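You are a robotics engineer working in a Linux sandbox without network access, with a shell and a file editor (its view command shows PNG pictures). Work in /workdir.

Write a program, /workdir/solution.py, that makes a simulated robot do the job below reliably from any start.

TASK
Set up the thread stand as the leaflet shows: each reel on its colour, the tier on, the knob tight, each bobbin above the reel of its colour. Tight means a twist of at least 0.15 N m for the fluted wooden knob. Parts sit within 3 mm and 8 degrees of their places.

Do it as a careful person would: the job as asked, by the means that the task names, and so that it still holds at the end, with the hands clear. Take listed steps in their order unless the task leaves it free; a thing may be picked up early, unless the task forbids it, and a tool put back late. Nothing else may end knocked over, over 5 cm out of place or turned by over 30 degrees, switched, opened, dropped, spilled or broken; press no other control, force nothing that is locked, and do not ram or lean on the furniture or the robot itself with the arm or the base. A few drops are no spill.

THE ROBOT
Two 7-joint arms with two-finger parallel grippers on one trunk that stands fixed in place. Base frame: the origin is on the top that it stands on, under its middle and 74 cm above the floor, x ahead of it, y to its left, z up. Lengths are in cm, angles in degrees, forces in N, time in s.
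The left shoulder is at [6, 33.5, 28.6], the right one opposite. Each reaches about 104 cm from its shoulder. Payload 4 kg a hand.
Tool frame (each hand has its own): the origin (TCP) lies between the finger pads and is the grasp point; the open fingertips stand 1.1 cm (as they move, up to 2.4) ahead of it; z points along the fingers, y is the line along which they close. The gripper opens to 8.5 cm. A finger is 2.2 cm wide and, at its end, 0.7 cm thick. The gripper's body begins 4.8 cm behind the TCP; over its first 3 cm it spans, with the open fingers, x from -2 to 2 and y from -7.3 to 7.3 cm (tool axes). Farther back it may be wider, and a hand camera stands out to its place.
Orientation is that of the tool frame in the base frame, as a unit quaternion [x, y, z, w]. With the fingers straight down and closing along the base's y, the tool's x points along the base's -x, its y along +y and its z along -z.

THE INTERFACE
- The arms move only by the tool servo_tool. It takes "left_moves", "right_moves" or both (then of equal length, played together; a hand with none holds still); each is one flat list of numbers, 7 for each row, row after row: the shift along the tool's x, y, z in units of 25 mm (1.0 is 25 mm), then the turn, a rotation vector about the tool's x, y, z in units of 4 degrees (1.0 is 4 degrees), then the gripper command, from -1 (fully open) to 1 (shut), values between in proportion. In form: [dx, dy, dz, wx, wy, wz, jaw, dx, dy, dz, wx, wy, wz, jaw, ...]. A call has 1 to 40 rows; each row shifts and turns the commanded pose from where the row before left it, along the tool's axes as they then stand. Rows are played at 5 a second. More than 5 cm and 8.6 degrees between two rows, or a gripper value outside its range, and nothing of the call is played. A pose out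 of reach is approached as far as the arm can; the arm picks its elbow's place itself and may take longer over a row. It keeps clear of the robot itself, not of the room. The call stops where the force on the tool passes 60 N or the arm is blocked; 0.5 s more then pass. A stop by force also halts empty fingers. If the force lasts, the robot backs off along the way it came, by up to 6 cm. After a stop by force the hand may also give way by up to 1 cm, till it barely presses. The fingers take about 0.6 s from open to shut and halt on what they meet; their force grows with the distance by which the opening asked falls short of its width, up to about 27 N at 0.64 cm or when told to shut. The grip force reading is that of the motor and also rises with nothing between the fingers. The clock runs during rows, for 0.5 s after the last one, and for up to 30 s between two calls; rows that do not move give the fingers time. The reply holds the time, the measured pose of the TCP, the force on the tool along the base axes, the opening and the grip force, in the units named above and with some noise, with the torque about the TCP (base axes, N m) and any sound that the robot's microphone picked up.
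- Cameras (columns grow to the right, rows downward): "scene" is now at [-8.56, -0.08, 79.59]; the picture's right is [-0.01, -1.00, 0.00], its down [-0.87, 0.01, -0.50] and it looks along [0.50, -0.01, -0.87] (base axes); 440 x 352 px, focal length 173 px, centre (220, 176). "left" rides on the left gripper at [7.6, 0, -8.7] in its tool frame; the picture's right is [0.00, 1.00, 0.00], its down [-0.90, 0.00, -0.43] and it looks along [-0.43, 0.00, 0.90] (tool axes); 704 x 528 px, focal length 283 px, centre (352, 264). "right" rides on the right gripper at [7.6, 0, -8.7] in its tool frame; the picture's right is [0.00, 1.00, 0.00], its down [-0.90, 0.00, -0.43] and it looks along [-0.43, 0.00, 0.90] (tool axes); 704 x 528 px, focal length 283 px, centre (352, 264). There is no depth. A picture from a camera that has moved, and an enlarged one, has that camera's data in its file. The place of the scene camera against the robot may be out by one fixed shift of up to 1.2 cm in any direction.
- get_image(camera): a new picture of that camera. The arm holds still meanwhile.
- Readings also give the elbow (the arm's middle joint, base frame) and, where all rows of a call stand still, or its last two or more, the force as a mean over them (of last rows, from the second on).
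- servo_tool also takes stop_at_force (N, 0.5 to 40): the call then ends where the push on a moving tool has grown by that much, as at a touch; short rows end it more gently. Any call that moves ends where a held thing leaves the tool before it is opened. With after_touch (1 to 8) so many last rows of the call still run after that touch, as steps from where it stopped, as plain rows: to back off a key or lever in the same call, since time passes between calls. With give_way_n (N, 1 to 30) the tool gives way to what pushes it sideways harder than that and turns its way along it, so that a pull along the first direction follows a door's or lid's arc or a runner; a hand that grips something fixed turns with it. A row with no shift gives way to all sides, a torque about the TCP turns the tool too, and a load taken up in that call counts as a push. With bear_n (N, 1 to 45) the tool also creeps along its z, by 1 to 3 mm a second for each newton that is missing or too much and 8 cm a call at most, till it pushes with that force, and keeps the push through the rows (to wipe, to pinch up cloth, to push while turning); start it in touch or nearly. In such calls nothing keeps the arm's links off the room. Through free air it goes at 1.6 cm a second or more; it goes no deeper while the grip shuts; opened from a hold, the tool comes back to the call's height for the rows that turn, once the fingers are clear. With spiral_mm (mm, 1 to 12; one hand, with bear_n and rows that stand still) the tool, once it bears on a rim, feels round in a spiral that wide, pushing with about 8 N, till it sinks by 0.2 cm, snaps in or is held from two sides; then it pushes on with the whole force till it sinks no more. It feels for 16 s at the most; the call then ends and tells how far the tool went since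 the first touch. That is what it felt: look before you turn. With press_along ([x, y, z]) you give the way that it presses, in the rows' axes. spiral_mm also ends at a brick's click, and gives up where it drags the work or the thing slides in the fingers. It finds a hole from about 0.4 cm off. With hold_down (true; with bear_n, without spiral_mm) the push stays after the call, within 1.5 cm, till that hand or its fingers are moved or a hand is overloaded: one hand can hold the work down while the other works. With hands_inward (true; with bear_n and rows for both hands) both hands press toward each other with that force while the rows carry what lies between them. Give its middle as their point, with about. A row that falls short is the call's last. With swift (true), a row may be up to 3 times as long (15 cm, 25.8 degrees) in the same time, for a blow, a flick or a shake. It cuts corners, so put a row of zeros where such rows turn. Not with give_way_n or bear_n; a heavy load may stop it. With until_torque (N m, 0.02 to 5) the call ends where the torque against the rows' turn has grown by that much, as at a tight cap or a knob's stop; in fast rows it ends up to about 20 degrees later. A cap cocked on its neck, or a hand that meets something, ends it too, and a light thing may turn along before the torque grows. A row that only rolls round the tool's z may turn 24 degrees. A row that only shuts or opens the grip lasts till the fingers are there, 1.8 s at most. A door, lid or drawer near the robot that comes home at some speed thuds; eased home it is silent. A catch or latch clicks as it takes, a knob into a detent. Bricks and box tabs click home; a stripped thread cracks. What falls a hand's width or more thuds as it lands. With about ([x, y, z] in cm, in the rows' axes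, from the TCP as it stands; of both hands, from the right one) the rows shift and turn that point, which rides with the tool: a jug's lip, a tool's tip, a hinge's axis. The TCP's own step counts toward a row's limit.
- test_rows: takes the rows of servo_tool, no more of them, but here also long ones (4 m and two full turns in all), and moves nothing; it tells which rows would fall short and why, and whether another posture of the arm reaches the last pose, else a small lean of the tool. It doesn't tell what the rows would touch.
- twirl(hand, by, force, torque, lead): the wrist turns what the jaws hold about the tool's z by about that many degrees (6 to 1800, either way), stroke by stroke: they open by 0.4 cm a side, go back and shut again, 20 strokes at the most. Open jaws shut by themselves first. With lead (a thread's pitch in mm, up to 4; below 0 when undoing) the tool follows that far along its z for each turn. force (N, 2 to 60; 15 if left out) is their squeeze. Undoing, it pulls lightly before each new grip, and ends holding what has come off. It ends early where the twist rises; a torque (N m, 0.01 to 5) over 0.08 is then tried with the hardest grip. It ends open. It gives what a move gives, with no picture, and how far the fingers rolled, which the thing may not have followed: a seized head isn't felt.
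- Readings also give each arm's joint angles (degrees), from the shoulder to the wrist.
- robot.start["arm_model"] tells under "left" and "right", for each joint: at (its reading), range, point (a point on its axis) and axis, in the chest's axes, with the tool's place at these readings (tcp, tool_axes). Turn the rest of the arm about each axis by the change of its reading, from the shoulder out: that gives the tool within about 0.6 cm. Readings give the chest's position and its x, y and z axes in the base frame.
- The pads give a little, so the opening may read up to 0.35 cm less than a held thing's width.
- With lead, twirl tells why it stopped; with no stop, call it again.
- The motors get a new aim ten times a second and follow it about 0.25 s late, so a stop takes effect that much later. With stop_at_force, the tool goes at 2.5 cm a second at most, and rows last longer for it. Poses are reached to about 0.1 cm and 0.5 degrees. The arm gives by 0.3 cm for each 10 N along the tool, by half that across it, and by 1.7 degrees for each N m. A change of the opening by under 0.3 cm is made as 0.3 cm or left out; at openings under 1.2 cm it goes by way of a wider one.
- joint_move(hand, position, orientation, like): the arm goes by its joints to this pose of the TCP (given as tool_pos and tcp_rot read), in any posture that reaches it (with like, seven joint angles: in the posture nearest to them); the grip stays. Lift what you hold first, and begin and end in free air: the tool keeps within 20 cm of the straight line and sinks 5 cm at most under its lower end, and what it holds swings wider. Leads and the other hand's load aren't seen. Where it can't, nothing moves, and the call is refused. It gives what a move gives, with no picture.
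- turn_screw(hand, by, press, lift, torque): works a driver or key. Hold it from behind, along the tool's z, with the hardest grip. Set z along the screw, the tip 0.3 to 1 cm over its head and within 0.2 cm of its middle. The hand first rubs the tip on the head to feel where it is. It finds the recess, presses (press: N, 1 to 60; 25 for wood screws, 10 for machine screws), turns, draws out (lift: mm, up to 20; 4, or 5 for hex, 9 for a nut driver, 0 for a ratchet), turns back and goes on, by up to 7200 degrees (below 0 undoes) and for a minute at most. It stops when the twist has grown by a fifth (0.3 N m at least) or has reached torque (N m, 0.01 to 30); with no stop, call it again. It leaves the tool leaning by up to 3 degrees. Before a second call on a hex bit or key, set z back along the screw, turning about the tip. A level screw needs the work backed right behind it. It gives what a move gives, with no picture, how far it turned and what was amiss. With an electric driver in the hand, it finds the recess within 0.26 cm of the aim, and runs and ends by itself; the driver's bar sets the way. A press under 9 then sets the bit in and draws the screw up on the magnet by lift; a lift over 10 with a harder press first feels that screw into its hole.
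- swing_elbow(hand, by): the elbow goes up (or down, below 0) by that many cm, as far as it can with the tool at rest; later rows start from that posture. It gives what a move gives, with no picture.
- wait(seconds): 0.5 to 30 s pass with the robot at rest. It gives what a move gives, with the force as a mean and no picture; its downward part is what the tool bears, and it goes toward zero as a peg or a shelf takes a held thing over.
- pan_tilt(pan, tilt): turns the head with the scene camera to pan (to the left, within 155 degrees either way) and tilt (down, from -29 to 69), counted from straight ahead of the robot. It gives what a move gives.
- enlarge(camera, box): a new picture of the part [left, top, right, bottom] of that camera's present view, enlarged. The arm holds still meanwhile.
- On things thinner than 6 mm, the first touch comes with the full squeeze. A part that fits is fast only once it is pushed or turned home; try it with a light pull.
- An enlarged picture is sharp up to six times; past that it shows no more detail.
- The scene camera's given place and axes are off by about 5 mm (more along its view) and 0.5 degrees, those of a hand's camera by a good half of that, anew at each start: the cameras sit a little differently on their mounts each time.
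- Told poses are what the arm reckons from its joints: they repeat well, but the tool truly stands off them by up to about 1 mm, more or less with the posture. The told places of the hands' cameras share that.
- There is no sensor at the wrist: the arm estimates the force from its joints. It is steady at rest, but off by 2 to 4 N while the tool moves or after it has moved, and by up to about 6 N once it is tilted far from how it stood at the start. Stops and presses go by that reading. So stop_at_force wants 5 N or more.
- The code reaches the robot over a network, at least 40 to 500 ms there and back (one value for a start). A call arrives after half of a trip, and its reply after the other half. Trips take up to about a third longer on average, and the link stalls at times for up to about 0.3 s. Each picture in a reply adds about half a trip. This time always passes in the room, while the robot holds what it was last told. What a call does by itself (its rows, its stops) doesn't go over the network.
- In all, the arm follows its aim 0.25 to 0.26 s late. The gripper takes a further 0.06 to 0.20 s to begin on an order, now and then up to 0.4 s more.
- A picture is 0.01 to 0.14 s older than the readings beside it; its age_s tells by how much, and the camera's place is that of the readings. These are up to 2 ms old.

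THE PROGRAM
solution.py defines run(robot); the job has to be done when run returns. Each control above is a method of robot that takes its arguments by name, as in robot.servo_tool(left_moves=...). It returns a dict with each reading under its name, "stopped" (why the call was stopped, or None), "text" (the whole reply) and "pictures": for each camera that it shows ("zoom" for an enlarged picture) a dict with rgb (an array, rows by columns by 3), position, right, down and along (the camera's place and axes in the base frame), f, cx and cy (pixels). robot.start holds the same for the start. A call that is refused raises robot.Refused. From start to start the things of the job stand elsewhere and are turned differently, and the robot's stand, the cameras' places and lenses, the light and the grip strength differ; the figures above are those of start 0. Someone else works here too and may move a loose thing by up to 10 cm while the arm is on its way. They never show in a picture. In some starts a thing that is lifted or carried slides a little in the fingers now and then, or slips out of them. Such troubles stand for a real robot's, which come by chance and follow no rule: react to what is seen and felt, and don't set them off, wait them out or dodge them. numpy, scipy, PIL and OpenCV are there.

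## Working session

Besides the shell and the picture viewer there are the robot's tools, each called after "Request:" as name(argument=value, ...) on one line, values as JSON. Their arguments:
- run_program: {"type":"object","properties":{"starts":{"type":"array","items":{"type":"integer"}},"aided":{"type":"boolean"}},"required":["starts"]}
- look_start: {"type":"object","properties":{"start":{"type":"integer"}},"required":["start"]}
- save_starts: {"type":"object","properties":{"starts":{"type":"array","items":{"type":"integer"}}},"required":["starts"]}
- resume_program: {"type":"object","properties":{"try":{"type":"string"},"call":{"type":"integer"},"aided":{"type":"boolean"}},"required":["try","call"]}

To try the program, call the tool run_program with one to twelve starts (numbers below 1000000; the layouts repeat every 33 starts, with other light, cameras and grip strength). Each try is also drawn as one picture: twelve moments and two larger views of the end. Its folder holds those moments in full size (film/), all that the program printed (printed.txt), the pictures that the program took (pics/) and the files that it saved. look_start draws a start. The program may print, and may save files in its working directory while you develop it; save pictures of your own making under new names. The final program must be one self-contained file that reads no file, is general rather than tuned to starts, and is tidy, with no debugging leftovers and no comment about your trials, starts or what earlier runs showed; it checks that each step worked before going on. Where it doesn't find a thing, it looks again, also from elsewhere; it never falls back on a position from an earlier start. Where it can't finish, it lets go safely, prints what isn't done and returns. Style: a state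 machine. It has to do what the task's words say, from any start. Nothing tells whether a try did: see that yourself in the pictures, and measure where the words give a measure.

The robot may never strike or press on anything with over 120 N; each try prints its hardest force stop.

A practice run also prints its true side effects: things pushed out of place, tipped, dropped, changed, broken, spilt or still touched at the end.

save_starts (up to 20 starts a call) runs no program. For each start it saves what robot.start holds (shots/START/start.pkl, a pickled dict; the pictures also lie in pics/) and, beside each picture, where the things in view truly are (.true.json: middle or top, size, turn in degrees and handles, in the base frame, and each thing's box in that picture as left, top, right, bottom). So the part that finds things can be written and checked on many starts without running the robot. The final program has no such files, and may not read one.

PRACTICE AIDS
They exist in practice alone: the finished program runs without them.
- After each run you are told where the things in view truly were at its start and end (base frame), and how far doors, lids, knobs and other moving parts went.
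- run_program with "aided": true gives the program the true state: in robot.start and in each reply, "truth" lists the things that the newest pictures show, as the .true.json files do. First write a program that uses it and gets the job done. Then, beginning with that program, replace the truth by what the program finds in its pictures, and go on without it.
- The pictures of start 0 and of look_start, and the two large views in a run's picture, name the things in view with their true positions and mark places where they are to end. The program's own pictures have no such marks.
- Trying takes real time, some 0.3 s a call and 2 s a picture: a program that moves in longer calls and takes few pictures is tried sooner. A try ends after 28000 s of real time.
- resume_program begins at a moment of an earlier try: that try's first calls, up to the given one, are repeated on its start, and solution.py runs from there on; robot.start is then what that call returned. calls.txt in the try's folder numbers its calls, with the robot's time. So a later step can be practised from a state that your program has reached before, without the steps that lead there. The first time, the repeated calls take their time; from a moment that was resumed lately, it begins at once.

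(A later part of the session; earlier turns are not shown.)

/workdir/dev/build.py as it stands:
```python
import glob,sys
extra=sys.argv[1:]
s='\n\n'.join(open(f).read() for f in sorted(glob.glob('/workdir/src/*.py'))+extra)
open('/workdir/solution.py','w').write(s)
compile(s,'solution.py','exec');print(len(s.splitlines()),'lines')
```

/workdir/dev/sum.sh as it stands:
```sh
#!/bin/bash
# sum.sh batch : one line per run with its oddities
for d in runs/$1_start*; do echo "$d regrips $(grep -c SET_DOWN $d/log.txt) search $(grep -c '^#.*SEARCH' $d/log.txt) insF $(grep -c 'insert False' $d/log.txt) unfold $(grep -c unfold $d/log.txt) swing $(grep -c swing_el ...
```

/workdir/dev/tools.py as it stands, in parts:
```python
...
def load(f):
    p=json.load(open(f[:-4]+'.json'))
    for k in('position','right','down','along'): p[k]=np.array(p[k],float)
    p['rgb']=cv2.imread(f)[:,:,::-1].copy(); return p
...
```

Request:
run_program(starts=[66,67,68,71,72,75,77,78,79,80,81,82])

```text
start 66: the program ran to its end; ended at 951 s after 516 calls; force stops 0; side effects: none; picture: runs/025_start66/film.png
truly, at the start (base frame, cm): thread stand base middle [51.8, 10.5, 6.8], turned 45.0 degrees; bobbin tier middle [66.7, 26.9, 2.4], turned -133.0 degrees; red cotton reel middle [42.9, -1.9, 3.3], turned 45.0 degrees; red wound bobbin middle [76.2, 35.8, 0.6], turned 47.0 degrees; orange cotton reel middle [67.7, 3.2, 3.3], turned -23.0 degrees; orange wound bobbin middle [59.0, 19.1, 1.7], turned 87.0 degrees; yellow cotton reel middle [45.4, 22.3, 1.3], turned -130.0 degrees; yellow wound bobbin middle [61.0, -3.2, 1.7], turned 153.0 degrees; green cotton reel middle [40.8, -19.0, 3.3], turned 149.0 degrees; green wound bobbin middle [74.4, 16.2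, 1.7], turned 147.0 degrees; blue cotton reel middle [30.5, -11.6, 3.3], turned 36.0 degrees; blue wound bobbin middle [81.8, 28.0, 0.6], turned -18.0 degrees; purple cotton reel middle [20.6, -5.9, 2.2], turned -24.0 degrees; purple wound bobbin middle [68.1, 13.5, 1.7], turned -106.0 degrees; pink cotton reel middle [34.7, 5.0, 3.3], turned 101.0 degrees; pink wound bobbin middle [59.0, -0.2, 1.7], turned -136.0 degrees
truly, at the end (base frame, cm): thread stand base middle [51.8, 10.4, 6.8], turned 45.0 degrees; bobbin tier middle [51.8, 10.5, 9.8], turned -135.0 degrees; red cotton reel middle [56.0, 6.2, 4.9], turned 6.0 degrees; red wound bobbin middle [55.3, 7.0, 9.8], turned -5.0 degrees; orange cotton reel middle [57.7, 10.5, 4.9], turned -61.0 degrees; orange wound bobbin middle [56.7, 10.4, 9.8], turned 24.0 degrees; yellow cotton reel middle [56.1, 14.7, 4.9], turned -68.0 degrees; yellow wound bobbin middle [55.3, 13.9, 9.8], turned -177.0 degrees; green cotton reel middle [51.8, 16.4, 4.9], turned 159.0 degrees; green wound bobbin middle [51.8, 15.4, 9.8], turned 140.0 degrees; blue cotton reel middle [47.5, 14.7, 4.9], turned -5.0 degrees; blue wound bobbin middle [48.4, 13.9, 9.8], turned -63.0 degrees; purple cotton reel middle [45.7, 10.4, 4.9], turned -7.0 degrees; purple wound bobbin middle [46.9, 10.5, 9.8], turned -127.0 degrees; pink cotton reel middle [47.5, 6.3, 4.9], turned -140.0 degrees; pink wound bobbin middle [48.3, 7.0, 9.8], turned -43.0 degrees
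The thread stand is set up.
fitted 18 tight True calls 516 setbacks 0

start 67: the program ran to its end; ended at 889 s after 475 calls; force stops 0; side effects: none; picture: runs/025_start67/film.png
truly, at the start (base frame, cm): thread stand base middle [49.2, 4.0, 6.8], turned 90.0 degrees; bobbin tier middle [44.8, 26.9, 2.4], turned -53.0 degrees; red cotton reel middle [49.2, -9.5, 3.3], turned -75.0 degrees; red wound bobbin middle [68.8, 32.5, 0.6], turned 92.0 degrees; orange cotton reel middle [68.0, 15.3, 1.3], turned -89.0 degrees; orange wound bobbin middle [46.9, 14.8, 1.7], turned -4.0 degrees; yellow cotton reel middle [49.9, -31.0, 1.3], turned 12.0 degrees; yellow wound bobbin middle [63.1, 6.1, 1.7], turned 28.0 degrees; green cotton reel middle [61.6, -26.7, 3.3], turned -162.0 degrees; green wound bobbin middle [63.0, -5.0, 1.7], turned -27.0 degrees; blue cotton reel middle [52.2, -19.9, 3.3], turned 41.0 degrees; blue wound bobbin middle [56.4, 42.5, 0.6], turned -2.0 degrees; purple cotton reel middle [35.0, -26.1, 1.3], turned 93.0 degrees; purple wound bobbin middle [60.4, 23.5, 1.7], turned -32.0 degrees; pink cotton reel middle [62.7, 1.4, 3.3], turned 77.0 degrees; pink wound bobbin middle [37.9, 9.9, 1.1], turned 48.0 degrees
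truly, at the end (base frame, cm): thread stand base middle [49.2, 4.0, 6.8], turned 89.0 degrees; bobbin tier middle [49.2, 4.0, 9.8], turned -91.0 degrees; red cotton reel middle [55.2, 3.9, 4.9], turned -103.0 degrees; red wound bobbin middle [54.2, 3.9, 9.8], turned 86.0 degrees; orange cotton reel middle [53.5, 8.2, 4.9], turned -32.0 degrees; orange wound bobbin middle [52.8, 7.4, 9.8], turned 59.0 degrees; yellow cotton reel middle [49.3, 10.0, 4.9], turned 149.0 degrees; yellow wound bobbin middle [49.4, 8.9, 9.8], turned 50.0 degrees; green cotton reel middle [45.1, 8.4, 4.9], turned -159.0 degrees; green wound bobbin middle [45.9, 7.6, 9.8], turned -32.0 degrees; blue cotton reel middle [43.2, 4.1, 4.9], turned 16.0 degrees; blue wound bobbin middle [44.4, 4.2, 9.8], turned -36.0 degrees; purple cotton reel middle [44.9, -0.2, 4.9], turned 74.0 degrees; purple wound bobbin middle [45.7, 0.7, 9.8], turned 47.0 degrees; pink cotton reel middle [49.2, -1.9, 4.9], turned 150.0 degrees; pink wound bobbin middle [49.0, -0.9, 9.8], turned -31.0 degrees
The thread stand is set up.
fitted 18 tight True calls 475 setbacks 0

start 68: the program ran to its end; ended at 976 s after 449 calls; force stops 0; side effects: none; picture: runs/025_start68/film.png
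truly, at the start (base frame, cm): thread stand base middle [49.2, -6.0, 6.8], turned 90.0 degrees; bobbin tier middle [46.4, 14.5, 2.4], turned 90.0 degrees; red cotton reel middle [50.3, -19.3, 3.3], turned 162.0 degrees; red wound bobbin middle [62.7, 32.9, 0.6], turned -52.0 degrees; orange cotton reel middle [65.0, -15.3, 3.3], turned 151.0 degrees; orange wound bobbin middle [57.9, 17.4, 1.7], turned -33.0 degrees; yellow cotton reel middle [35.7, -26.8, 1.3], turned 86.0 degrees; yellow wound bobbin middle [62.0, -9.9, 1.7], turned -70.0 degrees; green cotton reel middle [64.9, -35.9, 3.3], turned -174.0 degrees; green wound bobbin middle [55.2, 11.5, 1.7], turned -70.0 degrees; blue cotton reel middle [54.6, -32.6, 3.3], turned -45.0 degrees; blue wound bobbin middle [48.7, 29.3, 0.6], turned 65.0 degrees; purple cotton reel middle [41.5, -40.3, 2.2], turned -97.0 degrees; purple wound bobbin middle [61.9, -5.5, 1.7], turned 100.0 degrees; pink cotton reel middle [58.2, -23.9, 3.3], turned 24.0 degrees; pink wound bobbin middle [66.5, 11.4, 1.1], turned -26.0 degrees
truly, at the end (base frame, cm): thread stand base middle [49.2, -6.0, 6.8], turned 90.0 degrees; bobbin tier middle [49.2, -6.0, 9.8], turned 90.0 degrees; red cotton reel middle [55.2, -6.0, 4.9], turned 122.0 degrees; red wound bobbin middle [54.1, -6.0, 9.8], turned -104.0 degrees; orange cotton reel middle [53.5, -1.8, 4.9], turned -155.0 degrees; orange wound bobbin middle [52.7, -2.5, 9.8], turned -51.0 degrees; yellow cotton reel middle [49.2, 0.0, 4.9], turned 64.0 degrees; yellow wound bobbin middle [49.2, -1.1, 9.8], turned 22.0 degrees; green cotton reel middle [45.0, -1.8, 4.9], turned -177.0 degrees; green wound bobbin middle [45.7, -2.6, 9.8], turned -70.0 degrees; blue cotton reel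 middle [43.2, -6.0, 4.9], turned -69.0 degrees; blue wound bobbin middle [44.3, -6.0, 9.8], turned 78.0 degrees; purple cotton reel middle [44.9, -10.3, 4.9], turned -27.0 degrees; purple wound bobbin middle [45.8, -9.4, 9.8], turned 72.0 degrees; pink cotton reel middle [49.1, -12.0, 4.9], turned 21.0 degrees; pink wound bobbin middle [49.2, -10.9, 9.8], turned 11.0 degrees
The thread stand is set up.
fitted 18 tight True calls 449 setbacks 0

start 71: the program ran to its end; ended at 931 s after 448 calls; force stops 0; side effects: none; picture: runs/025_start71/film.png
truly, at the start (base frame, cm): thread stand base middle [49.5, 9.9, 6.8], turned 126.0 degrees; bobbin tier middle [64.3, 26.9, 2.4], turned 45.0 degrees; red cotton reel middle [42.9, -1.9, 3.3], turned 45.0 degrees; red wound bobbin middle [81.6, 23.6, 1.7], turned -105.0 degrees; orange cotton reel middle [71.3, 8.0, 3.3], turned 152.0 degrees; orange wound bobbin middle [78.8, 19.1, 1.7], turned 108.0 degrees; yellow cotton reel middle [28.4, 1.3, 3.3], turned -95.0 degrees; yellow wound bobbin middle [53.4, 23.8, 1.7], turned 76.0 degrees; green cotton reel middle [42.7, -19.4, 3.3], turned 43.0 degrees; green wound bobbin middle [63.4, 5.6, 1.7], turned -81.0 degrees; blue cotton reel middle [35.1, -12.4, 3.3], turned -28.0 degrees; blue wound bobbin middle [83.5, 31.9, 0.6], turned -157.0 degrees; purple cotton reel middle [21.3, -11.1, 2.2], turned 69.0 degrees; purple wound bobbin middle [62.1, -0.7, 1.7], turned 104.0 degrees; pink cotton reel middle [35.9, 2.6, 3.3], turned 59.0 degrees; pink wound bobbin middle [70.4, 1.5, 0.6], turned -90.0 degrees
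truly, at the end (base frame, cm): thread stand base middle [49.5, 9.9, 6.8], turned 126.0 degrees; bobbin tier middle [49.5, 9.9, 9.8], turned 36.0 degrees; red cotton reel middle [54.4, 13.4, 4.9], turned 64.0 degrees; red wound bobbin middle [53.5, 12.7, 9.8], turned -98.0 degrees; orange cotton reel middle [50.4, 15.8, 4.9], turned 172.0 degrees; orange wound bobbin middle [50.4, 14.7, 9.8], turned -177.0 degrees; yellow cotton reel middle [46.0, 14.7, 4.9], turned 169.0 degrees; yellow wound bobbin middle [46.7, 13.8, 9.8], turned 40.0 degrees; green cotton reel middle [43.6, 10.8, 4.9], turned 48.0 degrees; green wound bobbin middle [44.7, 10.6, 9.8], turned -81.0 degrees; blue cotton reel middle [44.7, 6.3, 4.9], turned -47.0 degrees; blue wound bobbin middle [45.6, 7.0, 9.8], turned -146.0 degrees; purple cotton reel middle [48.6, 4.0, 4.9], turned 131.0 degrees; purple wound bobbin middle [48.7, 5.0, 9.8], turned 121.0 degrees; pink cotton reel middle [53.1, 5.0, 4.9], turned 58.0 degrees; pink wound bobbin middle [52.4, 5.9, 9.8], turned -142.0 degrees
The thread stand is set up.
fitted 18 tight True calls 448 setbacks 0

start 72: the program ran to its end; ended at 858 s after 458 calls; force stops 0; side effects: none; picture: runs/025_start72/film.png
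truly, at the start (base frame, cm): thread stand base middle [51.8, 10.5, 6.8], turned 45.0 degrees; bobbin tier middle [66.3, 19.4, 2.4], turned -132.0 degrees; red cotton reel middle [42.9, -1.9, 3.3], turned 45.0 degrees; red wound bobbin middle [84.4, 26.2, 0.6], turned -97.0 degrees; orange cotton reel middle [29.3, 7.6, 1.3], turned 38.0 degrees; orange wound bobbin middle [75.5, 15.8, 1.7], turned 62.0 degrees; yellow cotton reel middle [57.3, -0.2, 3.3], turned -41.0 degrees; yellow wound bobbin middle [62.1, 1.1, 1.7], turned -170.0 degrees; green cotton reel middle [37.3, -21.1, 2.2], turned 162.0 degrees; green wound bobbin middle [49.7, 26.1, 1.0], turned -140.0 degrees; blue cotton reel middle [39.6, -11.7, 3.3], turned -76.0 degrees; blue wound bobbin middle [69.0, 33.2, 1.7], turned -130.0 degrees; purple cotton reel middle [19.5, -5.5, 2.2], turned 127.0 degrees; purple wound bobbin middle [70.2, 5.9, 1.7], turned -28.0 degrees; pink cotton reel middle [47.7, -13.7, 3.3], turned 120.0 degrees; pink wound bobbin middle [75.4, 6.2, 0.6], turned -111.0 degrees
truly, at the end (base frame, cm): thread stand base middle [51.8, 10.5, 6.8], turned 45.0 degrees; bobbin tier middle [51.8, 10.5, 9.8], turned -135.0 degrees; red cotton reel middle [56.0, 6.3, 4.9], turned 7.0 degrees; red wound bobbin middle [55.2, 7.0, 9.8], turned -136.0 degrees; orange cotton reel middle [57.8, 10.5, 4.9], turned 149.0 degrees; orange wound bobbin middle [56.7, 10.4, 9.8], turned 40.0 degrees; yellow cotton reel middle [56.1, 14.7, 4.9], turned -60.0 degrees; yellow wound bobbin middle [55.3, 14.0, 9.8], turned -84.0 degrees; green cotton reel middle [51.8, 16.5, 4.9], turned -162.0 degrees; green wound bobbin middle [51.8, 15.4, 9.8], turned 119.0 degrees; blue cotton reel middle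 [47.6, 14.8, 4.9], turned -120.0 degrees; blue wound bobbin middle [48.3, 14.0, 9.8], turned 66.0 degrees; purple cotton reel middle [45.8, 10.5, 4.9], turned 100.0 degrees; purple wound bobbin middle [46.9, 10.4, 9.8], turned -42.0 degrees; pink cotton reel middle [47.6, 6.2, 4.9], turned -178.0 degrees; pink wound bobbin middle [48.3, 7.0, 9.8], turned -76.0 degrees
The thread stand is set up.
fitted 18 tight True calls 458 setbacks 0

start 75: the program ran to its end; ended at 877 s after 423 calls; force stops 0; side effects: none; picture: runs/025_start75/film.png
truly, at the start (base frame, cm): thread stand base middle [49.2, 4.0, 6.8], turned 90.0 degrees; bobbin tier middle [46.4, 24.5, 2.4], turned 90.0 degrees; red cotton reel middle [48.4, -8.8, 3.3], turned 105.0 degrees; red wound bobbin middle [59.1, 39.0, 0.6], turned -42.0 degrees; orange cotton reel middle [43.9, -17.7, 3.3], turned -60.0 degrees; orange wound bobbin middle [64.2, 21.4, 1.7], turned -88.0 degrees; yellow cotton reel middle [61.5, 1.5, 3.3], turned 28.0 degrees; yellow wound bobbin middle [52.4, -17.6, 1.7], turned 12.0 degrees; green cotton reel middle [60.7, -24.8, 3.3], turned 47.0 degrees; green wound bobbin middle [63.3, 9.6, 1.7], turned -84.0 degrees; blue cotton reel middle [49.0, -23.9, 3.3], turned -145.0 degrees; blue wound bobbin middle [54.5, 44.2, 0.6], turned -31.0 degrees; purple cotton reel middle [43.2, -30.4, 2.2], turned 133.0 degrees; purple wound bobbin middle [37.8, 8.7, 1.1], turned 74.0 degrees; pink cotton reel middle [39.4, -16.3, 3.3], turned -1.0 degrees; pink wound bobbin middle [65.2, -5.1, 1.7], turned 71.0 degrees
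truly, at the end (base frame, cm): thread stand base middle [49.2, 4.0, 6.8], turned 90.0 degrees; bobbin tier middle [49.3, 4.0, 9.8], turned 90.0 degrees; red cotton reel middle [55.2, 4.0, 4.9], turned 51.0 degrees; red wound bobbin middle [54.2, 4.0, 9.8], turned -86.0 degrees; orange cotton reel middle [53.5, 8.3, 4.9], turned -60.0 degrees; orange wound bobbin middle [52.8, 7.5, 9.8], turned -98.0 degrees; yellow cotton reel middle [49.3, 10.0, 4.9], turned 100.0 degrees; yellow wound bobbin middle [49.3, 9.0, 9.8], turned 110.0 degrees; green cotton reel middle [45.1, 8.3, 4.9], turned 48.0 degrees; green wound bobbin middle [45.8, 7.5, 9.8], turned -86.0 degrees; blue cotton reel middle [43.2, 4.1, 4.9], turned -158.0 degrees; blue wound bobbin middle [44.3, 4.0, 9.8], turned -49.0 degrees; purple cotton reel middle [45.0, -0.2, 4.9], turned 105.0 degrees; purple wound bobbin middle [45.8, 0.6, 9.8], turned 81.0 degrees; pink cotton reel middle [49.2, -2.0, 4.9], turned 61.0 degrees; pink wound bobbin middle [49.3, -0.9, 9.8], turned 150.0 degrees
The thread stand is set up.
fitted 18 tight True calls 423 setbacks 0

start 77: the program ran to its end; ended at 951 s after 488 calls; force stops 0; side effects: none; picture: runs/025_start77/film.png
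truly, at the start (base frame, cm): thread stand base middle [44.7, 3.4, 6.8], turned 45.0 degrees; bobbin tier middle [57.2, 19.9, 2.4], turned 45.0 degrees; red cotton reel middle [36.6, -7.5, 3.3], turned -100.0 degrees; red wound bobbin middle [77.7, 27.0, 0.6], turned 109.0 degrees; orange cotton reel middle [31.4, -15.8, 3.3], turned 88.0 degrees; orange wound bobbin middle [61.4, 10.0, 1.7], turned 94.0 degrees; yellow cotton reel middle [51.3, -9.8, 3.3], turned -168.0 degrees; yellow wound bobbin middle [46.0, -16.8, 1.7], turned -30.0 degrees; green cotton reel middle [32.6, -24.8, 3.3], turned -119.0 degrees; green wound bobbin middle [54.4, -3.5, 1.7], turned 102.0 degrees; blue cotton reel middle [24.7, -19.1, 3.3], turned -72.0 degrees; blue wound bobbin middle [66.2, 25.4, 1.7], turned 162.0 degrees; purple cotton reel middle [13.5, -17.3, 2.2], turned 87.0 degrees; purple wound bobbin middle [76.0, 5.9, 0.6], turned 177.0 degrees; pink cotton reel middle [24.2, -4.2, 3.3], turned -121.0 degrees; pink wound bobbin middle [69.7, 12.1, 1.7], turned -143.0 degrees
truly, at the end (base frame, cm): thread stand base middle [44.7, 3.4, 6.8], turned 45.0 degrees; bobbin tier middle [44.8, 3.4, 9.8], turned 45.0 degrees; red cotton reel middle [48.9, -0.8, 4.9], turned -143.0 degrees; red wound bobbin middle [48.2, -0.1, 9.8], turned 44.0 degrees; orange cotton reel middle [50.8, 3.4, 4.9], turned 69.0 degrees; orange wound bobbin middle [49.7, 3.4, 9.8], turned 65.0 degrees; yellow cotton reel middle [48.9, 7.7, 4.9], turned -124.0 degrees; yellow wound bobbin middle [48.3, 6.9, 9.8], turned 33.0 degrees; green cotton reel middle [44.7, 9.4, 4.9], turned -143.0 degrees; green wound bobbin middle [44.8, 8.3, 9.8], turned 64.0 degrees; blue cotton reel middle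 [40.5, 7.6, 4.9], turned -54.0 degrees; blue wound bobbin middle [41.3, 6.9, 9.8], turned 118.0 degrees; purple cotton reel middle [38.8, 3.4, 4.9], turned 108.0 degrees; purple wound bobbin middle [39.9, 3.4, 9.8], turned 161.0 degrees; pink cotton reel middle [40.5, -0.8, 4.9], turned -123.0 degrees; pink wound bobbin middle [41.3, -0.1, 9.8], turned -165.0 degrees
GRASP: the fingers did not close on the pink bobbin
The thread stand is set up.
fitted 18 tight True calls 488 setbacks 1

start 78: the program ran to its end; ended at 896 s after 430 calls; force stops 0; side effects: none; picture: runs/025_start78/film.png
truly, at the start (base frame, cm): thread stand base middle [49.2, 14.0, 6.8], turned 90.0 degrees; bobbin tier middle [46.4, 34.5, 2.4], turned 90.0 degrees; red cotton reel middle [51.7, -1.0, 3.3], turned 90.0 degrees; red wound bobbin middle [48.3, 51.9, 0.6], turned -87.0 degrees; orange cotton reel middle [65.0, 9.1, 3.3], turned 35.0 degrees; orange wound bobbin middle [45.6, 25.9, 1.7], turned -82.0 degrees; yellow cotton reel middle [58.0, 1.1, 3.3], turned -114.0 degrees; yellow wound bobbin middle [56.4, -3.8, 1.7], turned 44.0 degrees; green cotton reel middle [62.9, -18.9, 2.2], turned -24.0 degrees; green wound bobbin middle [63.0, 25.3, 1.7], turned 175.0 degrees; blue cotton reel middle [49.6, -15.7, 3.3], turned -178.0 degrees; blue wound bobbin middle [65.7, 48.9, 0.6], turned -171.0 degrees; purple cotton reel middle [36.7, -20.0, 2.2], turned -13.0 degrees; purple wound bobbin middle [41.5, 25.8, 1.7], turned 104.0 degrees; pink cotton reel middle [63.0, -8.2, 3.3], turned -42.0 degrees; pink wound bobbin middle [61.4, 39.4, 1.7], turned 44.0 degrees
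truly, at the end (base frame, cm): thread stand base middle [49.2, 14.0, 6.8], turned 90.0 degrees; bobbin tier middle [49.2, 14.0, 9.8], turned 90.0 degrees; red cotton reel middle [55.3, 14.0, 4.9], turned 45.0 degrees; red wound bobbin middle [54.1, 13.9, 9.8], turned -120.0 degrees; orange cotton reel middle [53.5, 18.2, 4.9], turned 5.0 degrees; orange wound bobbin middle [52.7, 17.4, 9.8], turned -29.0 degrees; yellow cotton reel middle [49.3, 20.0, 4.9], turned -112.0 degrees; yellow wound bobbin middle [49.3, 18.9, 9.8], turned 107.0 degrees; green cotton reel middle [45.0, 18.3, 4.9], turned -12.0 degrees; green wound bobbin middle [45.8, 17.5, 9.8], turned 171.0 degrees; blue cotton reel middle [43.2, 14.0, 4.9], turned 176.0 degrees; blue wound bobbin middle [44.3, 14.0, 9.8], turned -162.0 degrees; purple cotton reel middle [44.9, 9.8, 4.9], turned -14.0 degrees; purple wound bobbin middle [45.8, 10.5, 9.8], turned -142.0 degrees; pink cotton reel middle [49.2, 8.1, 4.9], turned 18.0 degrees; pink wound bobbin middle [49.2, 9.1, 9.8], turned -1.0 degrees
CARRY: the pink reel has slipped out of the fingers
The thread stand is set up.
fitted 18 tight True calls 430 setbacks 1

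start 79: the program ran to its end; ended at 929 s after 435 calls; force stops 0; side effects: none; picture: runs/025_start79/film.png
truly, at the start (base frame, cm): thread stand base middle [48.8, 1.6, 6.8], turned 6.0 degrees; bobbin tier middle [44.2, 26.8, 2.4], turned -166.0 degrees; red cotton reel middle [51.7, -11.0, 3.3], turned 90.0 degrees; red wound bobbin middle [64.9, 39.3, 0.6], turned 55.0 degrees; orange cotton reel middle [45.2, -10.5, 3.3], turned 11.0 degrees; orange wound bobbin middle [57.2, 29.4, 1.7], turned 27.0 degrees; yellow cotton reel middle [47.7, -19.1, 3.3], turned 91.0 degrees; yellow wound bobbin middle [61.1, -3.3, 1.7], turned -134.0 degrees; green cotton reel middle [61.5, -29.0, 2.2], turned 37.0 degrees; green wound bobbin middle [55.2, 14.1, 1.7], turned 13.0 degrees; blue cotton reel middle [55.1, -24.2, 3.3], turned -161.0 degrees; blue wound bobbin middle [56.4, 34.8, 1.7], turned -55.0 degrees; purple cotton reel middle [35.9, -27.0, 2.2], turned 59.0 degrees; purple wound bobbin middle [65.3, -9.3, 1.7], turned 160.0 degrees; pink cotton reel middle [63.5, 9.0, 3.3], turned 115.0 degrees; pink wound bobbin middle [46.6, 16.6, 1.7], turned -167.0 degrees
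truly, at the end (base frame, cm): thread stand base middle [48.8, 1.7, 6.8], turned 6.0 degrees; bobbin tier middle [48.8, 1.7, 9.8], turned -174.0 degrees; red cotton reel middle [49.3, -4.2, 4.9], turned 159.0 degrees; red wound bobbin middle [49.2, -3.2, 9.8], turned 3.0 degrees; orange cotton reel middle [53.4, -2.1, 4.9], turned 9.0 degrees; orange wound bobbin middle [52.6, -1.4, 9.8], turned -17.0 degrees; yellow cotton reel middle [54.7, 2.3, 4.9], turned 70.0 degrees; yellow wound bobbin middle [53.7, 2.1, 9.8], turned -162.0 degrees; green cotton reel middle [52.5, 6.3, 4.9], turned 81.0 degrees; green wound bobbin middle [51.9, 5.5, 9.8], turned 18.0 degrees; blue cotton reel middle [48.2, 7.7, 4.9], turned 172.0 degrees; blue wound bobbin middle [48.3, 6.6, 9.8], turned -43.0 degrees; purple cotton reel middle [44.2, 5.5, 4.9], turned 171.0 degrees; purple wound bobbin middle [45.0, 4.8, 9.8], turned 110.0 degrees; pink cotton reel middle [42.8, 1.1, 4.9], turned 56.0 degrees; pink wound bobbin middle [43.9, 1.2, 9.8], turned 154.0 degrees
The thread stand is set up.
fitted 18 tight True calls 435 setbacks 0

start 80: the program ran to its end; ended at 830 s after 421 calls; force stops 0; side effects: none; picture: runs/025_start80/film.png
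truly, at the start (base frame, cm): thread stand base middle [49.6, 13.4, 6.8], turned 92.0 degrees; bobbin tier middle [44.2, 31.2, 2.4], turned -74.0 degrees; red cotton reel middle [55.1, -1.0, 3.3], turned 29.0 degrees; red wound bobbin middle [56.6, 51.0, 0.6], turned -80.0 degrees; orange cotton reel middle [62.3, 15.9, 3.3], turned -74.0 degrees; orange wound bobbin middle [61.1, 21.2, 1.7], turned 91.0 degrees; yellow cotton reel middle [42.7, -8.7, 3.3], turned -70.0 degrees; yellow wound bobbin middle [57.1, 25.1, 1.7], turned 92.0 degrees; green cotton reel middle [61.9, -14.9, 3.3], turned -64.0 degrees; green wound bobbin middle [66.5, 30.3, 1.1], turned 91.0 degrees; blue cotton reel middle [48.9, -15.4, 3.3], turned -37.0 degrees; blue wound bobbin middle [60.5, 52.9, 0.6], turned -14.0 degrees; purple cotton reel middle [42.4, -13.9, 3.3], turned -51.0 degrees; purple wound bobbin middle [61.3, 37.4, 1.7], turned 32.0 degrees; pink cotton reel middle [47.3, -4.0, 3.3], turned -14.0 degrees; pink wound bobbin middle [62.5, 6.7, 1.7], turned 130.0 degrees
truly, at the end (base frame, cm): thread stand base middle [49.7, 13.4, 6.8], turned 90.0 degrees; bobbin tier middle [49.7, 13.4, 9.8], turned -90.0 degrees; red cotton reel middle [55.7, 13.4, 4.9], turned -19.0 degrees; red wound bobbin middle [54.6, 13.3, 9.8], turned -123.0 degrees; orange cotton reel middle [53.9, 17.6, 4.9], turned -110.0 degrees; orange wound bobbin middle [53.2, 16.9, 9.8], turned 63.0 degrees; yellow cotton reel middle [49.7, 19.3, 4.9], turned -53.0 degrees; yellow wound bobbin middle [49.7, 18.3, 9.8], turned 130.0 degrees; green cotton reel middle [45.4, 17.6, 4.9], turned -67.0 degrees; green wound bobbin middle [46.2, 16.8, 9.8], turned 88.0 degrees; blue cotton reel middle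 [43.7, 13.3, 4.9], turned -57.0 degrees; blue wound bobbin middle [44.8, 13.3, 9.8], turned -41.0 degrees; purple cotton reel middle [45.5, 9.1, 4.9], turned 62.0 degrees; purple wound bobbin middle [46.2, 9.9, 9.8], turned 117.0 degrees; pink cotton reel middle [49.6, 7.4, 4.9], turned -54.0 degrees; pink wound bobbin middle [49.7, 8.5, 9.8], turned 76.0 degrees
The thread stand is set up.
fitted 18 tight True calls 421 setbacks 0

start 81: the program ran to its end; ended at 881 s after 457 calls; force stops 0; side effects: none; picture: runs/025_start81/film.png
truly, at the start (base frame, cm): thread stand base middle [51.8, 10.5, 6.8], turned 45.0 degrees; bobbin tier middle [62.2, 29.1, 2.4], turned 139.0 degrees; red cotton reel middle [45.0, -1.3, 3.3], turned -52.0 degrees; red wound bobbin middle [79.6, 29.1, 1.0], turned -43.0 degrees; orange cotton reel middle [49.7, -9.7, 3.3], turned 105.0 degrees; orange wound bobbin middle [76.7, 17.0, 1.7], turned 45.0 degrees; yellow cotton reel middle [35.9, 0.8, 3.3], turned 156.0 degrees; yellow wound bobbin middle [66.8, 6.6, 1.7], turned -81.0 degrees; green cotton reel middle [40.1, -16.1, 3.3], turned 45.0 degrees; green wound bobbin middle [61.7, 15.7, 1.7], turned 49.0 degrees; blue cotton reel middle [37.9, -8.5, 3.3], turned 141.0 degrees; blue wound bobbin middle [78.9, 35.6, 0.6], turned 86.0 degrees; purple cotton reel middle [26.7, -7.1, 3.3], turned 118.0 degrees; purple wound bobbin middle [60.5, 2.5, 1.7], turned -153.0 degrees; pink cotton reel middle [45.0, -17.7, 3.3], turned -169.0 degrees; pink wound bobbin middle [58.3, 19.6, 1.7], turned -14.0 degrees
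truly, at the end (base frame, cm): thread stand base middle [51.8, 10.5, 6.8], turned 45.0 degrees; bobbin tier middle [51.8, 10.5, 9.8], turned 135.0 degrees; red cotton reel middle [56.0, 6.3, 4.9], turned -94.0 degrees; red wound bobbin middle [55.2, 7.1, 9.8], turned -153.0 degrees; orange cotton reel middle [57.8, 10.5, 4.9], turned 52.0 degrees; orange wound bobbin middle [56.7, 10.5, 9.8], turned 36.0 degrees; yellow cotton reel middle [56.0, 14.7, 4.9], turned 135.0 degrees; yellow wound bobbin middle [55.2, 13.9, 9.8], turned -87.0 degrees; green cotton reel middle [51.8, 16.5, 4.9], turned 66.0 degrees; green wound bobbin middle [51.8, 15.4, 9.8], turned 92.0 degrees; blue cotton reel middle [47.5, 14.8, 4.9], turned 142.0 degrees; blue wound bobbin middle [48.3, 14.0, 9.8], turned 39.0 degrees; purple cotton reel middle [45.8, 10.6, 4.9], turned 98.0 degrees; purple wound bobbin middle [46.9, 10.5, 9.8], turned -162.0 degrees; pink cotton reel middle [47.5, 6.3, 4.9], turned -57.0 degrees; pink wound bobbin middle [48.3, 7.1, 9.8], turned 91.0 degrees
GRASP: the fingers did not close on the yellow bobbin
The thread stand is set up.
fitted 18 tight True calls 457 setbacks 1

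start 82: the program ran to its end; ended at 1214 s after 577 calls; force stops 0; side effects: none; picture: runs/025_start82/film.png
truly, at the start (base frame, cm): thread stand base middle [49.2, 9.0, 6.8], turned 90.0 degrees; bobbin tier middle [43.2, 30.7, 2.4], turned -99.0 degrees; red cotton reel middle [51.7, -6.0, 3.3], turned 90.0 degrees; red wound bobbin middle [50.0, 41.0, 1.1], turned 33.0 degrees; orange cotton reel middle [56.8, -6.7, 3.3], turned 10.0 degrees; orange wound bobbin middle [67.4, 18.8, 1.0], turned -97.0 degrees; yellow cotton reel middle [64.5, -11.6, 3.3], turned -153.0 degrees; yellow wound bobbin middle [37.0, 11.4, 1.0], turned 88.0 degrees; green cotton reel middle [68.7, -15.3, 1.3], turned -87.0 degrees; green wound bobbin middle [62.3, 16.6, 1.7], turned -7.0 degrees; blue cotton reel middle [54.3, -16.5, 3.3], turned -67.0 degrees; blue wound bobbin middle [59.1, 43.1, 0.6], turned 82.0 degrees; purple cotton reel middle [36.1, -19.1, 1.3], turned -91.0 degrees; purple wound bobbin middle [63.8, -0.2, 1.7], turned -99.0 degrees; pink cotton reel middle [62.1, 6.3, 3.3], turned 116.0 degrees; pink wound bobbin middle [58.3, 20.6, 1.7], turned 60.0 degrees
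truly, at the end (base frame, cm): thread stand base middle [49.2, 9.1, 6.8], turned 90.0 degrees; bobbin tier middle [49.2, 9.0, 9.8], turned -90.0 degrees; red cotton reel middle [55.2, 9.0, 4.9], turned 52.0 degrees; red wound bobbin middle [54.1, 9.0, 9.8], turned -79.0 degrees; orange cotton reel middle [53.5, 13.4, 4.9], turned -11.0 degrees; orange wound bobbin middle [52.7, 12.5, 9.8], turned 4.0 degrees; yellow cotton reel middle [49.2, 15.1, 4.9], turned -113.0 degrees; yellow wound bobbin middle [49.2, 14.0, 9.8], turned 77.0 degrees; green cotton reel middle [45.0, 13.3, 4.9], turned 139.0 degrees; green wound bobbin middle [45.8, 12.5, 9.8], turned -3.0 degrees; blue cotton reel middle [43.2, 9.0, 4.9], turned -45.0 degrees; blue wound bobbin middle [44.3, 9.0, 9.8], turned 33.0 degrees; purple cotton reel middle [45.0, 4.9, 4.9], turned -151.0 degrees; purple wound bobbin middle [45.8, 5.6, 9.8], turned 33.0 degrees; pink cotton reel middle [49.1, 3.1, 4.9], turned 103.0 degrees; pink wound bobbin middle [49.2, 4.2, 9.8], turned 11.0 degrees
CARRY: the green reel has slipped out of the fingers
The thread stand is set up.
fitted 18 tight True calls 577 setbacks 1
```

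```bash
cd /workdir; dev/sum.sh 025 | cut -c6-; for d in runs/02[235]_start*; do echo -n "$(grep -c 'rose to the torque' $d/log.txt)/$(grep -c 'torque grew' $d/log.txt)/$(grep -c -i 'crack' $d/log.txt) "; done; echo; ls runs/025_start82 runs/025_start82/film | head -40
```

```text
025_start66 regrips 6 search 0 insF 0 unfold 2 swing 0 reach 0 lean 0 thud 0 rise 0.047 cpu 23.7 minstand 0.61 minheld 0.70
025_start67 regrips 3 search 0 insF 0 unfold 2 swing 0 reach 0 lean 0 thud 0 rise -0.03 cpu 21.1 minstand 0.52 minheld 0.72
025_start68 regrips 3 search 0 insF 0 unfold 2 swing 0 reach 0 lean 0 thud 0 rise 0.111 cpu 22.9 minstand 0.53 minheld 0.57
025_start71 regrips 3 search 1 insF 0 unfold 2 swing 0 reach 0 lean 0 thud 0 rise 0.084 cpu 22.2 minstand 0.63 minheld 0.56
025_start72 regrips 2 search 1 insF 0 unfold 2 swing 0 reach 0 lean 0 thud 0 rise 0.148 cpu 20.9 minstand 0.29 minheld 0.71
025_start75 regrips 1 search 0 insF 0 unfold 2 swing 0 reach 0 lean 0 thud 0 rise 0.083 cpu 22.1 minstand 0.56 minheld 0.73
025_start77 regrips 3 search 1 insF 0 unfold 2 swing 0 reach 0 lean 0 thud 0 rise 0.075 cpu 22.7 minstand 0.59 minheld 0.70
025_start78 regrips 0 search 1 insF 0 unfold 2 swing 0 reach 0 lean 0 thud 0 rise 0.169 cpu 19.7 minstand 0.54 minheld 0.74
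025_start79 regrips 1 search 0 insF 0 unfold 2 swing 0 reach 0 lean 0 thud 0 rise 0.144 cpu 20.5 minstand 0.59 minheld 0.72
025_start80 regrips 1 search 0 insF 0 unfold 2 swing 0 reach 0 lean 0 thud 0 rise 0.100 cpu 23.3 minstand 0.55 minheld 0.68
025_start81 regrips 3 search 1 insF 0 unfold 2 swing 0 reach 0 lean 0 thud 0 rise 0.054 cpu 22.8 minstand 0.57 minheld 0.68
025_start82 regrips 6 search 1 insF 1 unfold 2 swing 0 reach 0 lean 0 thud 0 rise 0.080 cpu 21.8 minstand 0.55 minheld 0.71
1/1/0 1/1/0 1/1/0 1/1/0 1/1/0 1/1/0 1/1/0 1/1/0 1/1/0 1/1/0 1/1/0 1/1/0 1/1/0 1/1/0 1/0/0 1/0/0 1/1/0 1/1/0 1/1/0 1/1/0 1/0/0 1/1/0 1/1/0 1/1/0 1/1/0 1/1/0 1/1/0 1/1/0 1/1/0 
runs/025_start82:
calls.txt
film
film.png
log.txt
looks.pkl
pics
printed.txt
saves.pkl
solution.py

runs/025_start82/film:
00_0s.png
01_36s.png
02_74s.png
03_122s.png
04_182s.png
05_260s.png
06_363s.png
07_504s.png
08_747s.png
09_913s.png
10_1066s.png
11_1214s.png
```

View /workdir/runs/025_start82/film.png

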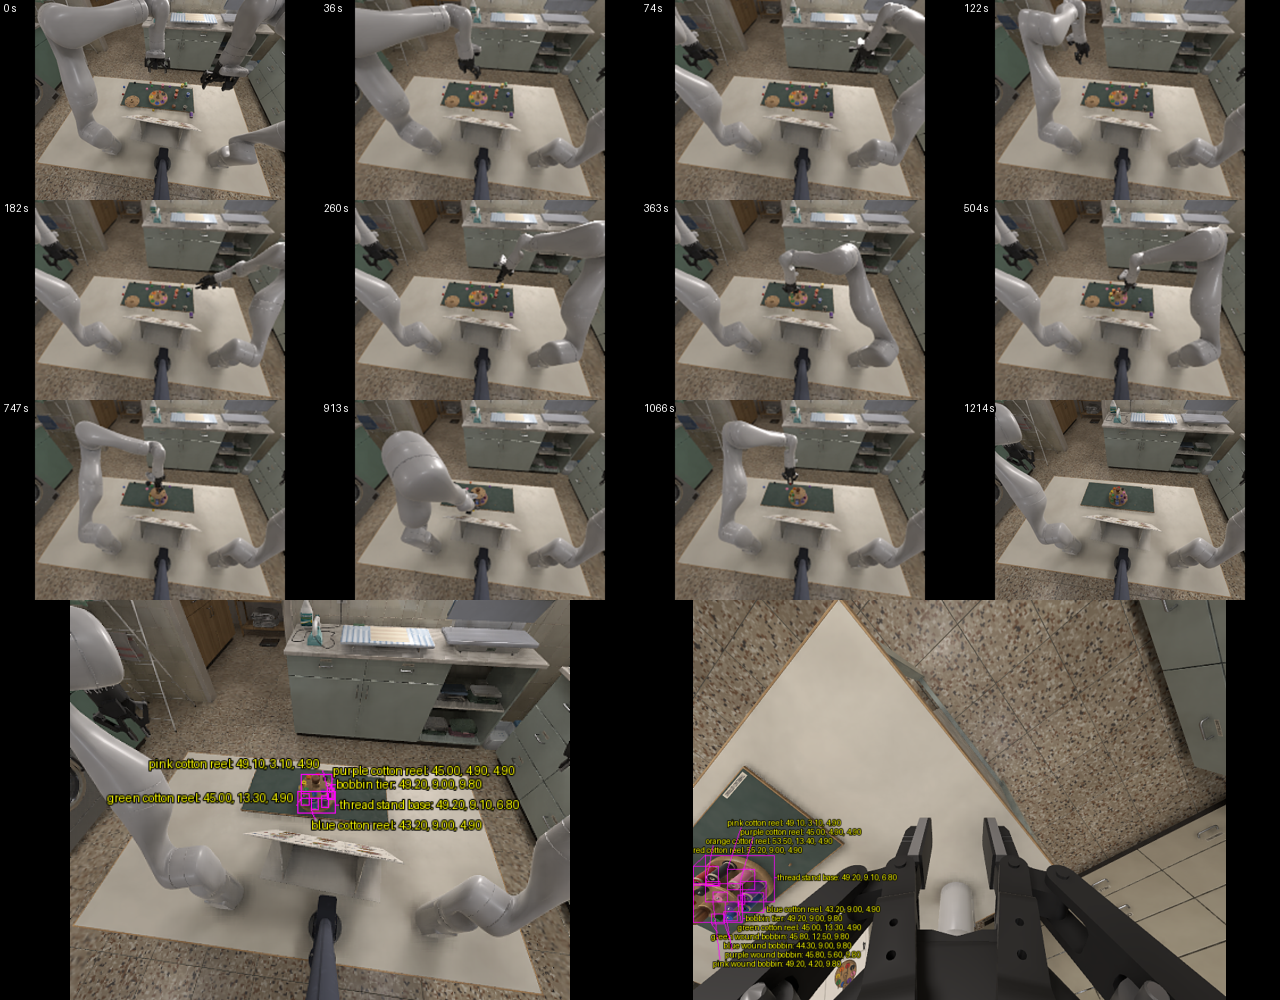

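```bash
cd /workdir && for d in runs/02[235]_start*; do if ! grep -q 'torque grew' $d/log.txt; then echo == $d; grep -A18 "SCREW" $d/log.txt | grep -v "^#.*APPROACH\|grip" | uniq | cut -c1-200; fi; done; echo; for d in runs/02[235]_start*; do grep "roll True" $d/log.txt | tr -d '[]' | awk '{printf "%s ", $NF}'; done; echo; for d in runs/02[235]_start*; do grep -o "stopped in row [0-9]* ([a-z]* hand): the torque" $d/log.txt | head -1| awk '{printf "%s ", $4}'; done
```

```text
== runs/023_start63
#291 SCREW knob
   stand 0.70 [49.22 13.91  1.08] -0.0
   rise 0.6633146880314503
   #298 twirl:  fingers rolled: 800.0 / strokes: 5 | F [-0.1, 0.1, -2.4]
   #299 twirl:  fingers rolled: 720.0 / strokes: 5 | F [0.9, 1.9, 0.9]
   #300 twirl: the twist at the wrist rose to the torque asked for fingers rolled: 630.0 / strokes: 6 / stopped: the twist at the wrist rose to the torque asked for | F [1.1, 1.7, 0.8]
   roll False -36.1 [ 0.13 -0.11  0.06]
#302 TIGHTEN knob
   roll False -44.1 [-0.08 -0.39  0.18]
   roll False -83.2 [-0.06  0.04  0.52]
   stand 0.75 [49.27 13.91  1.04] -0.2
   rise 0.03166531626894013
#313 GRASP green bobbin
   width 2.07
== runs/023_start64
#254 SCREW knob
   stand 0.76 [51.7  10.36  1.  ] -45.1
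   rise 0.6743919370631999
   #261 twirl:  fingers rolled: 920.0 / strokes: 6 | F [0.2, 0.0, -1.4]
   #262 twirl:  fingers rolled: 720.0 / strokes: 5 | F [1.3, -0.7, -0.6]
   #263 twirl: the twist at the wrist rose to the torque asked for fingers rolled: 523.0 / strokes: 5 / stopped: the twist at the wrist rose to the torque asked for | F [0.2, 0.2, -0.4]
   roll False -58.4 [-0.09  0.05 -0.09]
#265 TIGHTEN knob
   roll False -66.8 [-0.07 -0.02 -0.02]
   roll False -106.8 [ 0.07 -0.12  0.  ]
   stand 0.71 [51.75 10.34  1.05] -45.3
   rise 0.08887609827154432
   cpu 6.0
== runs/025_start71
#276 SCREW knob
   stand 0.84 [49.58  9.93  0.98] 35.9
   rise 0.6721043494063634
   #281 twirl:  fingers rolled: 990.0 / strokes: 6 | F [0.7, -1.1, 0.1]
   #282 twirl:  fingers rolled: 720.0 / strokes: 5 | F [0.8, -0.5, 0.1]
   #283 twirl: the twist at the wrist rose to the torque asked for fingers rolled: 451.0 / strokes: 5 / stopped: the twist at the wrist rose to the torque asked for | F [1.3, 0.3, -0.1]
   roll False 13.4 [ 0.26  0.05 -0.09]
#285 TIGHTEN knob
   roll False 5.5 [ 0.29  0.   -0.04]
   roll False -33.8 [ 0.23 -0.13  0.21]
   stand 0.82 [49.63  9.84  0.93] 35.7
   rise 0.08413982972779765
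#293 GRASP green bobbin
   width 1.99

-0.05 -0.06 -0.18 -0.16 0.06 -0.26 -0.15 -0.23 -0.15 -0.23 -0.03 -0.27 -0.16 -0.49 0.04 0.04 -0.14 -0.12 -0.32 -0.29 -0.01 -0.16 0.14 -0.23 -0.16 -0.41 
17 8 4 4 3 3 7 3 2 5 21 4 3 7 3 4 4 3 16 17 3 3 21 7 3 3 
```

```bash
cd /workdir && for d in runs/02[235]_start*; do echo -n "$(grep -o 'fingers rolled: [0-9]*' $d/log.txt | awk '{s+=$3}END{print s}'):$(grep -o 'stopped in row [0-9]* ([a-z]* hand): the torque' $d/log.txt | head -1| awk '{print $4}') "; done; echo; sed -n 258,272p runs/023_start64/calls.txt; grep -A3 "#265 TIGHTEN" runs/023_start64/log.txt | head -1; python - <<'E'
import json,glob
for f in glob.glob('/workdir/shots/0/pics/*.true.json'):
    j=json.load(open(f));print(list(j),[t for t in j['things'] if 'knob' in t['name']])
E
cp solution.py /tmp/solution_keep.py
cat > solution.py <<'E'
import numpy as np
from scipy.spatial.transform import Rotation
def run(robot):
    s=robot.start
    side=min(('left','right'),key=lambda k:s[k+'_tool_pos'][2])
    def go(rows,**k): return robot.servo_tool(**{side+'_moves':[float(x) for r in rows for x in r]},**k)
    def yaw(r): R=Rotation.from_quat(r[side+'_tcp_rot']).as_matrix();return np.degrees(np.arctan2(R[1,0],R[0,0]))
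    def knob():
        t=robot.get_image(camera=side).get('truth');t=t['things'] if isinstance(t,dict) and 'things' in t else t
        return [x for x in t if 'knob' in str(x)[:60]]
    print(side,s[side+'_tool_pos'],s[side+'_gripper_width'],s[side+'_torque'],knob())
    r=go([[0,0,0,0,0,0,-.06]]*3);print('open',r[side+'_torque'])
    r=go([[0,0,0,0,0,0,1]]*3);print('shut',r[side+'_torque'],r[side+'_gripper_width'],r[side+'_finger_force'])
    for d,n in ((.5,8),(-.5,14),(-2,6)):
        out=[]
        for i in range(n):
            r=go([[0,0,0,0,0,d,1],[0]*6+[1],[0]*6+[1]]);out.append('%.1f:%.2f'%(yaw(r),r[side+'_torque'][2]))
        print(' '.join(out),[k.get('yaw') for k in knob()])
E
```

```text
2170:17 2156:8 2149:4 2185:4 2171:3 2133:3 2146:7 2160:3 2151:2 2140:5 2163:21 2166:4 2165:3 2183:7 2150: 2163: 2170:3 2175:4 2161:4 2143:3 2161: 2168:16 2159:17 2155:3 2156:3 2175:21 2142:7 2142:3 2146:3 
258 391.2 s servo_tool
259 392.0 s servo_tool
260 393.7 s servo_tool
261 457.9 s twirl
262 517.4 s twirl
263 572.7 s twirl
264 573.7 s servo_tool
265 577.5 s servo_tool
266 578.5 s servo_tool
267 579.8 s servo_tool
268 587.0 s servo_tool
269 588.6 s servo_tool
270 590.2 s servo_tool
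271 590.3 s enlarge
272 596.1 s servo_tool
#265 TIGHTEN knob
['time_s', 'things'] []
['time_s', 'things'] []
['time_s', 'things'] []
```

Request:
resume_program(try="023_start64", call=269, aided=true)

```text
start 64: the program ran to its end; ended at 625 s after 34 calls; force stops 0; side effects: thread knob is still touched; picture: runs/026_start64/film.png
truly, at the start (base frame, cm): thread stand base middle [51.8, 10.5, 6.8], turned 45.0 degrees; bobbin tier middle [64.3, 26.9, 2.4], turned 45.0 degrees; red cotton reel middle [47.0, -1.8, 3.3], turned -133.0 degrees; red wound bobbin middle [89.2, 29.0, 0.6], turned -88.0 degrees; orange cotton reel middle [68.7, 7.9, 3.3], turned 133.0 degrees; orange wound bobbin middle [65.4, 12.4, 1.7], turned -34.0 degrees; yellow cotton reel middle [33.3, -3.0, 3.3], turned 93.0 degrees; yellow wound bobbin middle [61.6, -2.3, 1.7], turned -5.0 degrees; green cotton reel middle [39.6, -26.5, 1.3], turned -51.0 degrees; green wound bobbin middle [65.4, 3.5, 1.7], turned -156.0 degrees; blue cotton reel middle [30.2, -10.8, 3.3], turned 76.0 degrees; blue wound bobbin middle [80.8, 34.3, 0.6], turned -85.0 degrees; purple cotton reel middle [25.5, -4.5, 3.3], turned -48.0 degrees; purple wound bobbin middle [77.5, 19.5, 1.7], turned 21.0 degrees; pink cotton reel middle [54.5, -5.7, 3.3], turned -122.0 degrees; pink wound bobbin middle [60.2, 18.6, 1.7], turned 23.0 degrees
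truly, at the end (base frame, cm): thread stand base middle [51.8, 10.4, 6.8], turned 45.0 degrees; bobbin tier middle [51.8, 10.4, 9.9], turned 45.0 degrees; red cotton reel middle [56.0, 6.1, 4.9], turned -159.0 degrees; orange cotton reel middle [57.8, 10.4, 4.9], turned -160.0 degrees; orange wound bobbin middle [65.4, 12.4, 1.7], turned -34.0 degrees; yellow cotton reel middle [56.0, 14.7, 4.9], turned 94.0 degrees; yellow wound bobbin middle [61.6, -2.3, 1.7], turned -5.0 degrees; green wound bobbin middle [65.4, 3.5, 1.7], turned -156.0 degrees; blue cotton reel middle [47.6, 14.6, 4.9], turned 101.0 degrees; purple cotton reel middle [45.9, 10.4, 4.9], turned 15.0 degrees; pink cotton reel middle [47.6, 6.2, 4.9], turned -121.0 degrees; pink wound bobbin middle [60.2, 18.6, 1.7], turned 23.0 degrees; black cotton reel middle [51.8, 4.4, 4.9], turned 89.0 degrees; black wound bobbin middle [74.7, 12.0, 1.7], turned -146.0 degrees; fluted wooden knob middle [51.8, 10.4, 12.6], turned -155.0 degrees; thread stand work board middle [53.9, 8.3, 0.9], turned 45.0 degrees
left [51.73, 10.29, 13.75] 4.54 [0.1, -0.2, 0.04] []
open [0.11, -0.2, 0.03]
shut [0.05, -0.35, 0.03] 3.17 23.5
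-108.6:0.08 -110.1:0.17 -112.2:0.24 -113.9:0.21 -116.0:0.35 -118.2:0.24 -120.1:0.21 -122.5:0.11 []
-121.0:0.00 -118.7:-0.09 -116.7:-0.11 -114.9:-0.13 -113.3:-0.18 -111.1:-0.35 -109.3:-0.34 -107.1:-0.19 -105.2:-0.20 -103.1:-0.24 -101.0:-0.15 -98.9:-0.06 -96.9:-0.10 -94.9:0.03 []
-86.9:-0.06 -78.9:-0.05 -70.9:-0.01 -62.8:0.01 -54.8:-0.17 -46.7:-0.13 []
```

```bash
cd /workdir && python dev/build.py && awk 'length>120' solution.py | wc -l && grep -n -i "open(\|pickle\|truth\|debug\|trial\|start [0-9]\|json\|import " solution.py; grep -n "print(" solution.py; sed -n 1,20p solution.py; tail -30 solution.py; md5sum solution.py
```

```text
2118 lines
0
5:import collections
6:import copy
7:import enum
8:import functools
9:import itertools
10:from dataclasses import dataclass, field
12:import cv2
13:import numpy as np
14:from scipy.spatial.transform import Rotation
1830:                print(f'{state.name}: {trouble}')
2079:                print('The thread stand is set up.')
2103:        print('Not done:', ', '.join(undone) or 'the last look at the stand')
"""Sets up the thread stand: reels, tier, knob and bobbins, in the leaflet's order.

Lengths are in cm, angles in degrees, places in the robot's base frame.
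"""
import collections
import copy
import enum
import functools
import itertools
from dataclasses import dataclass, field

import cv2
import numpy as np
from scipy.spatial.transform import Rotation


# ------------------------------------------------------------------ geometry

UP = np.array([0., 0., 1.])

            return State.SURVEY
        if arm.load is not None and not arm.holds():
            arm.load.lose(arm.tool.p)
            arm.load = None
        if arm.load is None and self.due is self.scene.knob and self.due.fitted:
            arm.set_opening(KNOB_OPENING)
        if arm.tool.p[2] < 25:
            arm.move(arm.told.shifted(5 * UP), 1.)
        return State.NEXT if arm.load is None else State.CARRY

    def give_up(self):
        """Tells what is left undone, sets down what is held and takes the hands away."""
        undone = [f'fit the {part.name}' for part in self.scene.parts if not part.fitted]
        undone += [] if self.tight else ['tighten the knob']
        print('Not done:', ', '.join(undone) or 'the last look at the stand')
        arm = self.crew.working
        if arm.holds():
            goal = self.planner(arm.load).staging(arm, arm.held, arm.load.last_place)[1]
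            if goal is not None and self.crew.route(arm, goal.shifted(LIFT * UP)):
                self.crew.travel(arm, goal.shifted(LIFT * UP))
            arm.move(Pose((*arm.told.p[:2], 1.), arm.told.R), .8, stop_at_force=TOUCH_FORCE)
            arm.let_go(FREE_GAP)
            arm.move(arm.told.shifted(LIFT * UP), 1.5)
        for arm in self.crew.arms:
            self.crew.park(arm)
        return State.DONE


def run(robot):
    Job(robot).work()
2cfc20026ca5a36a06012abda96241f4  solution.py
```

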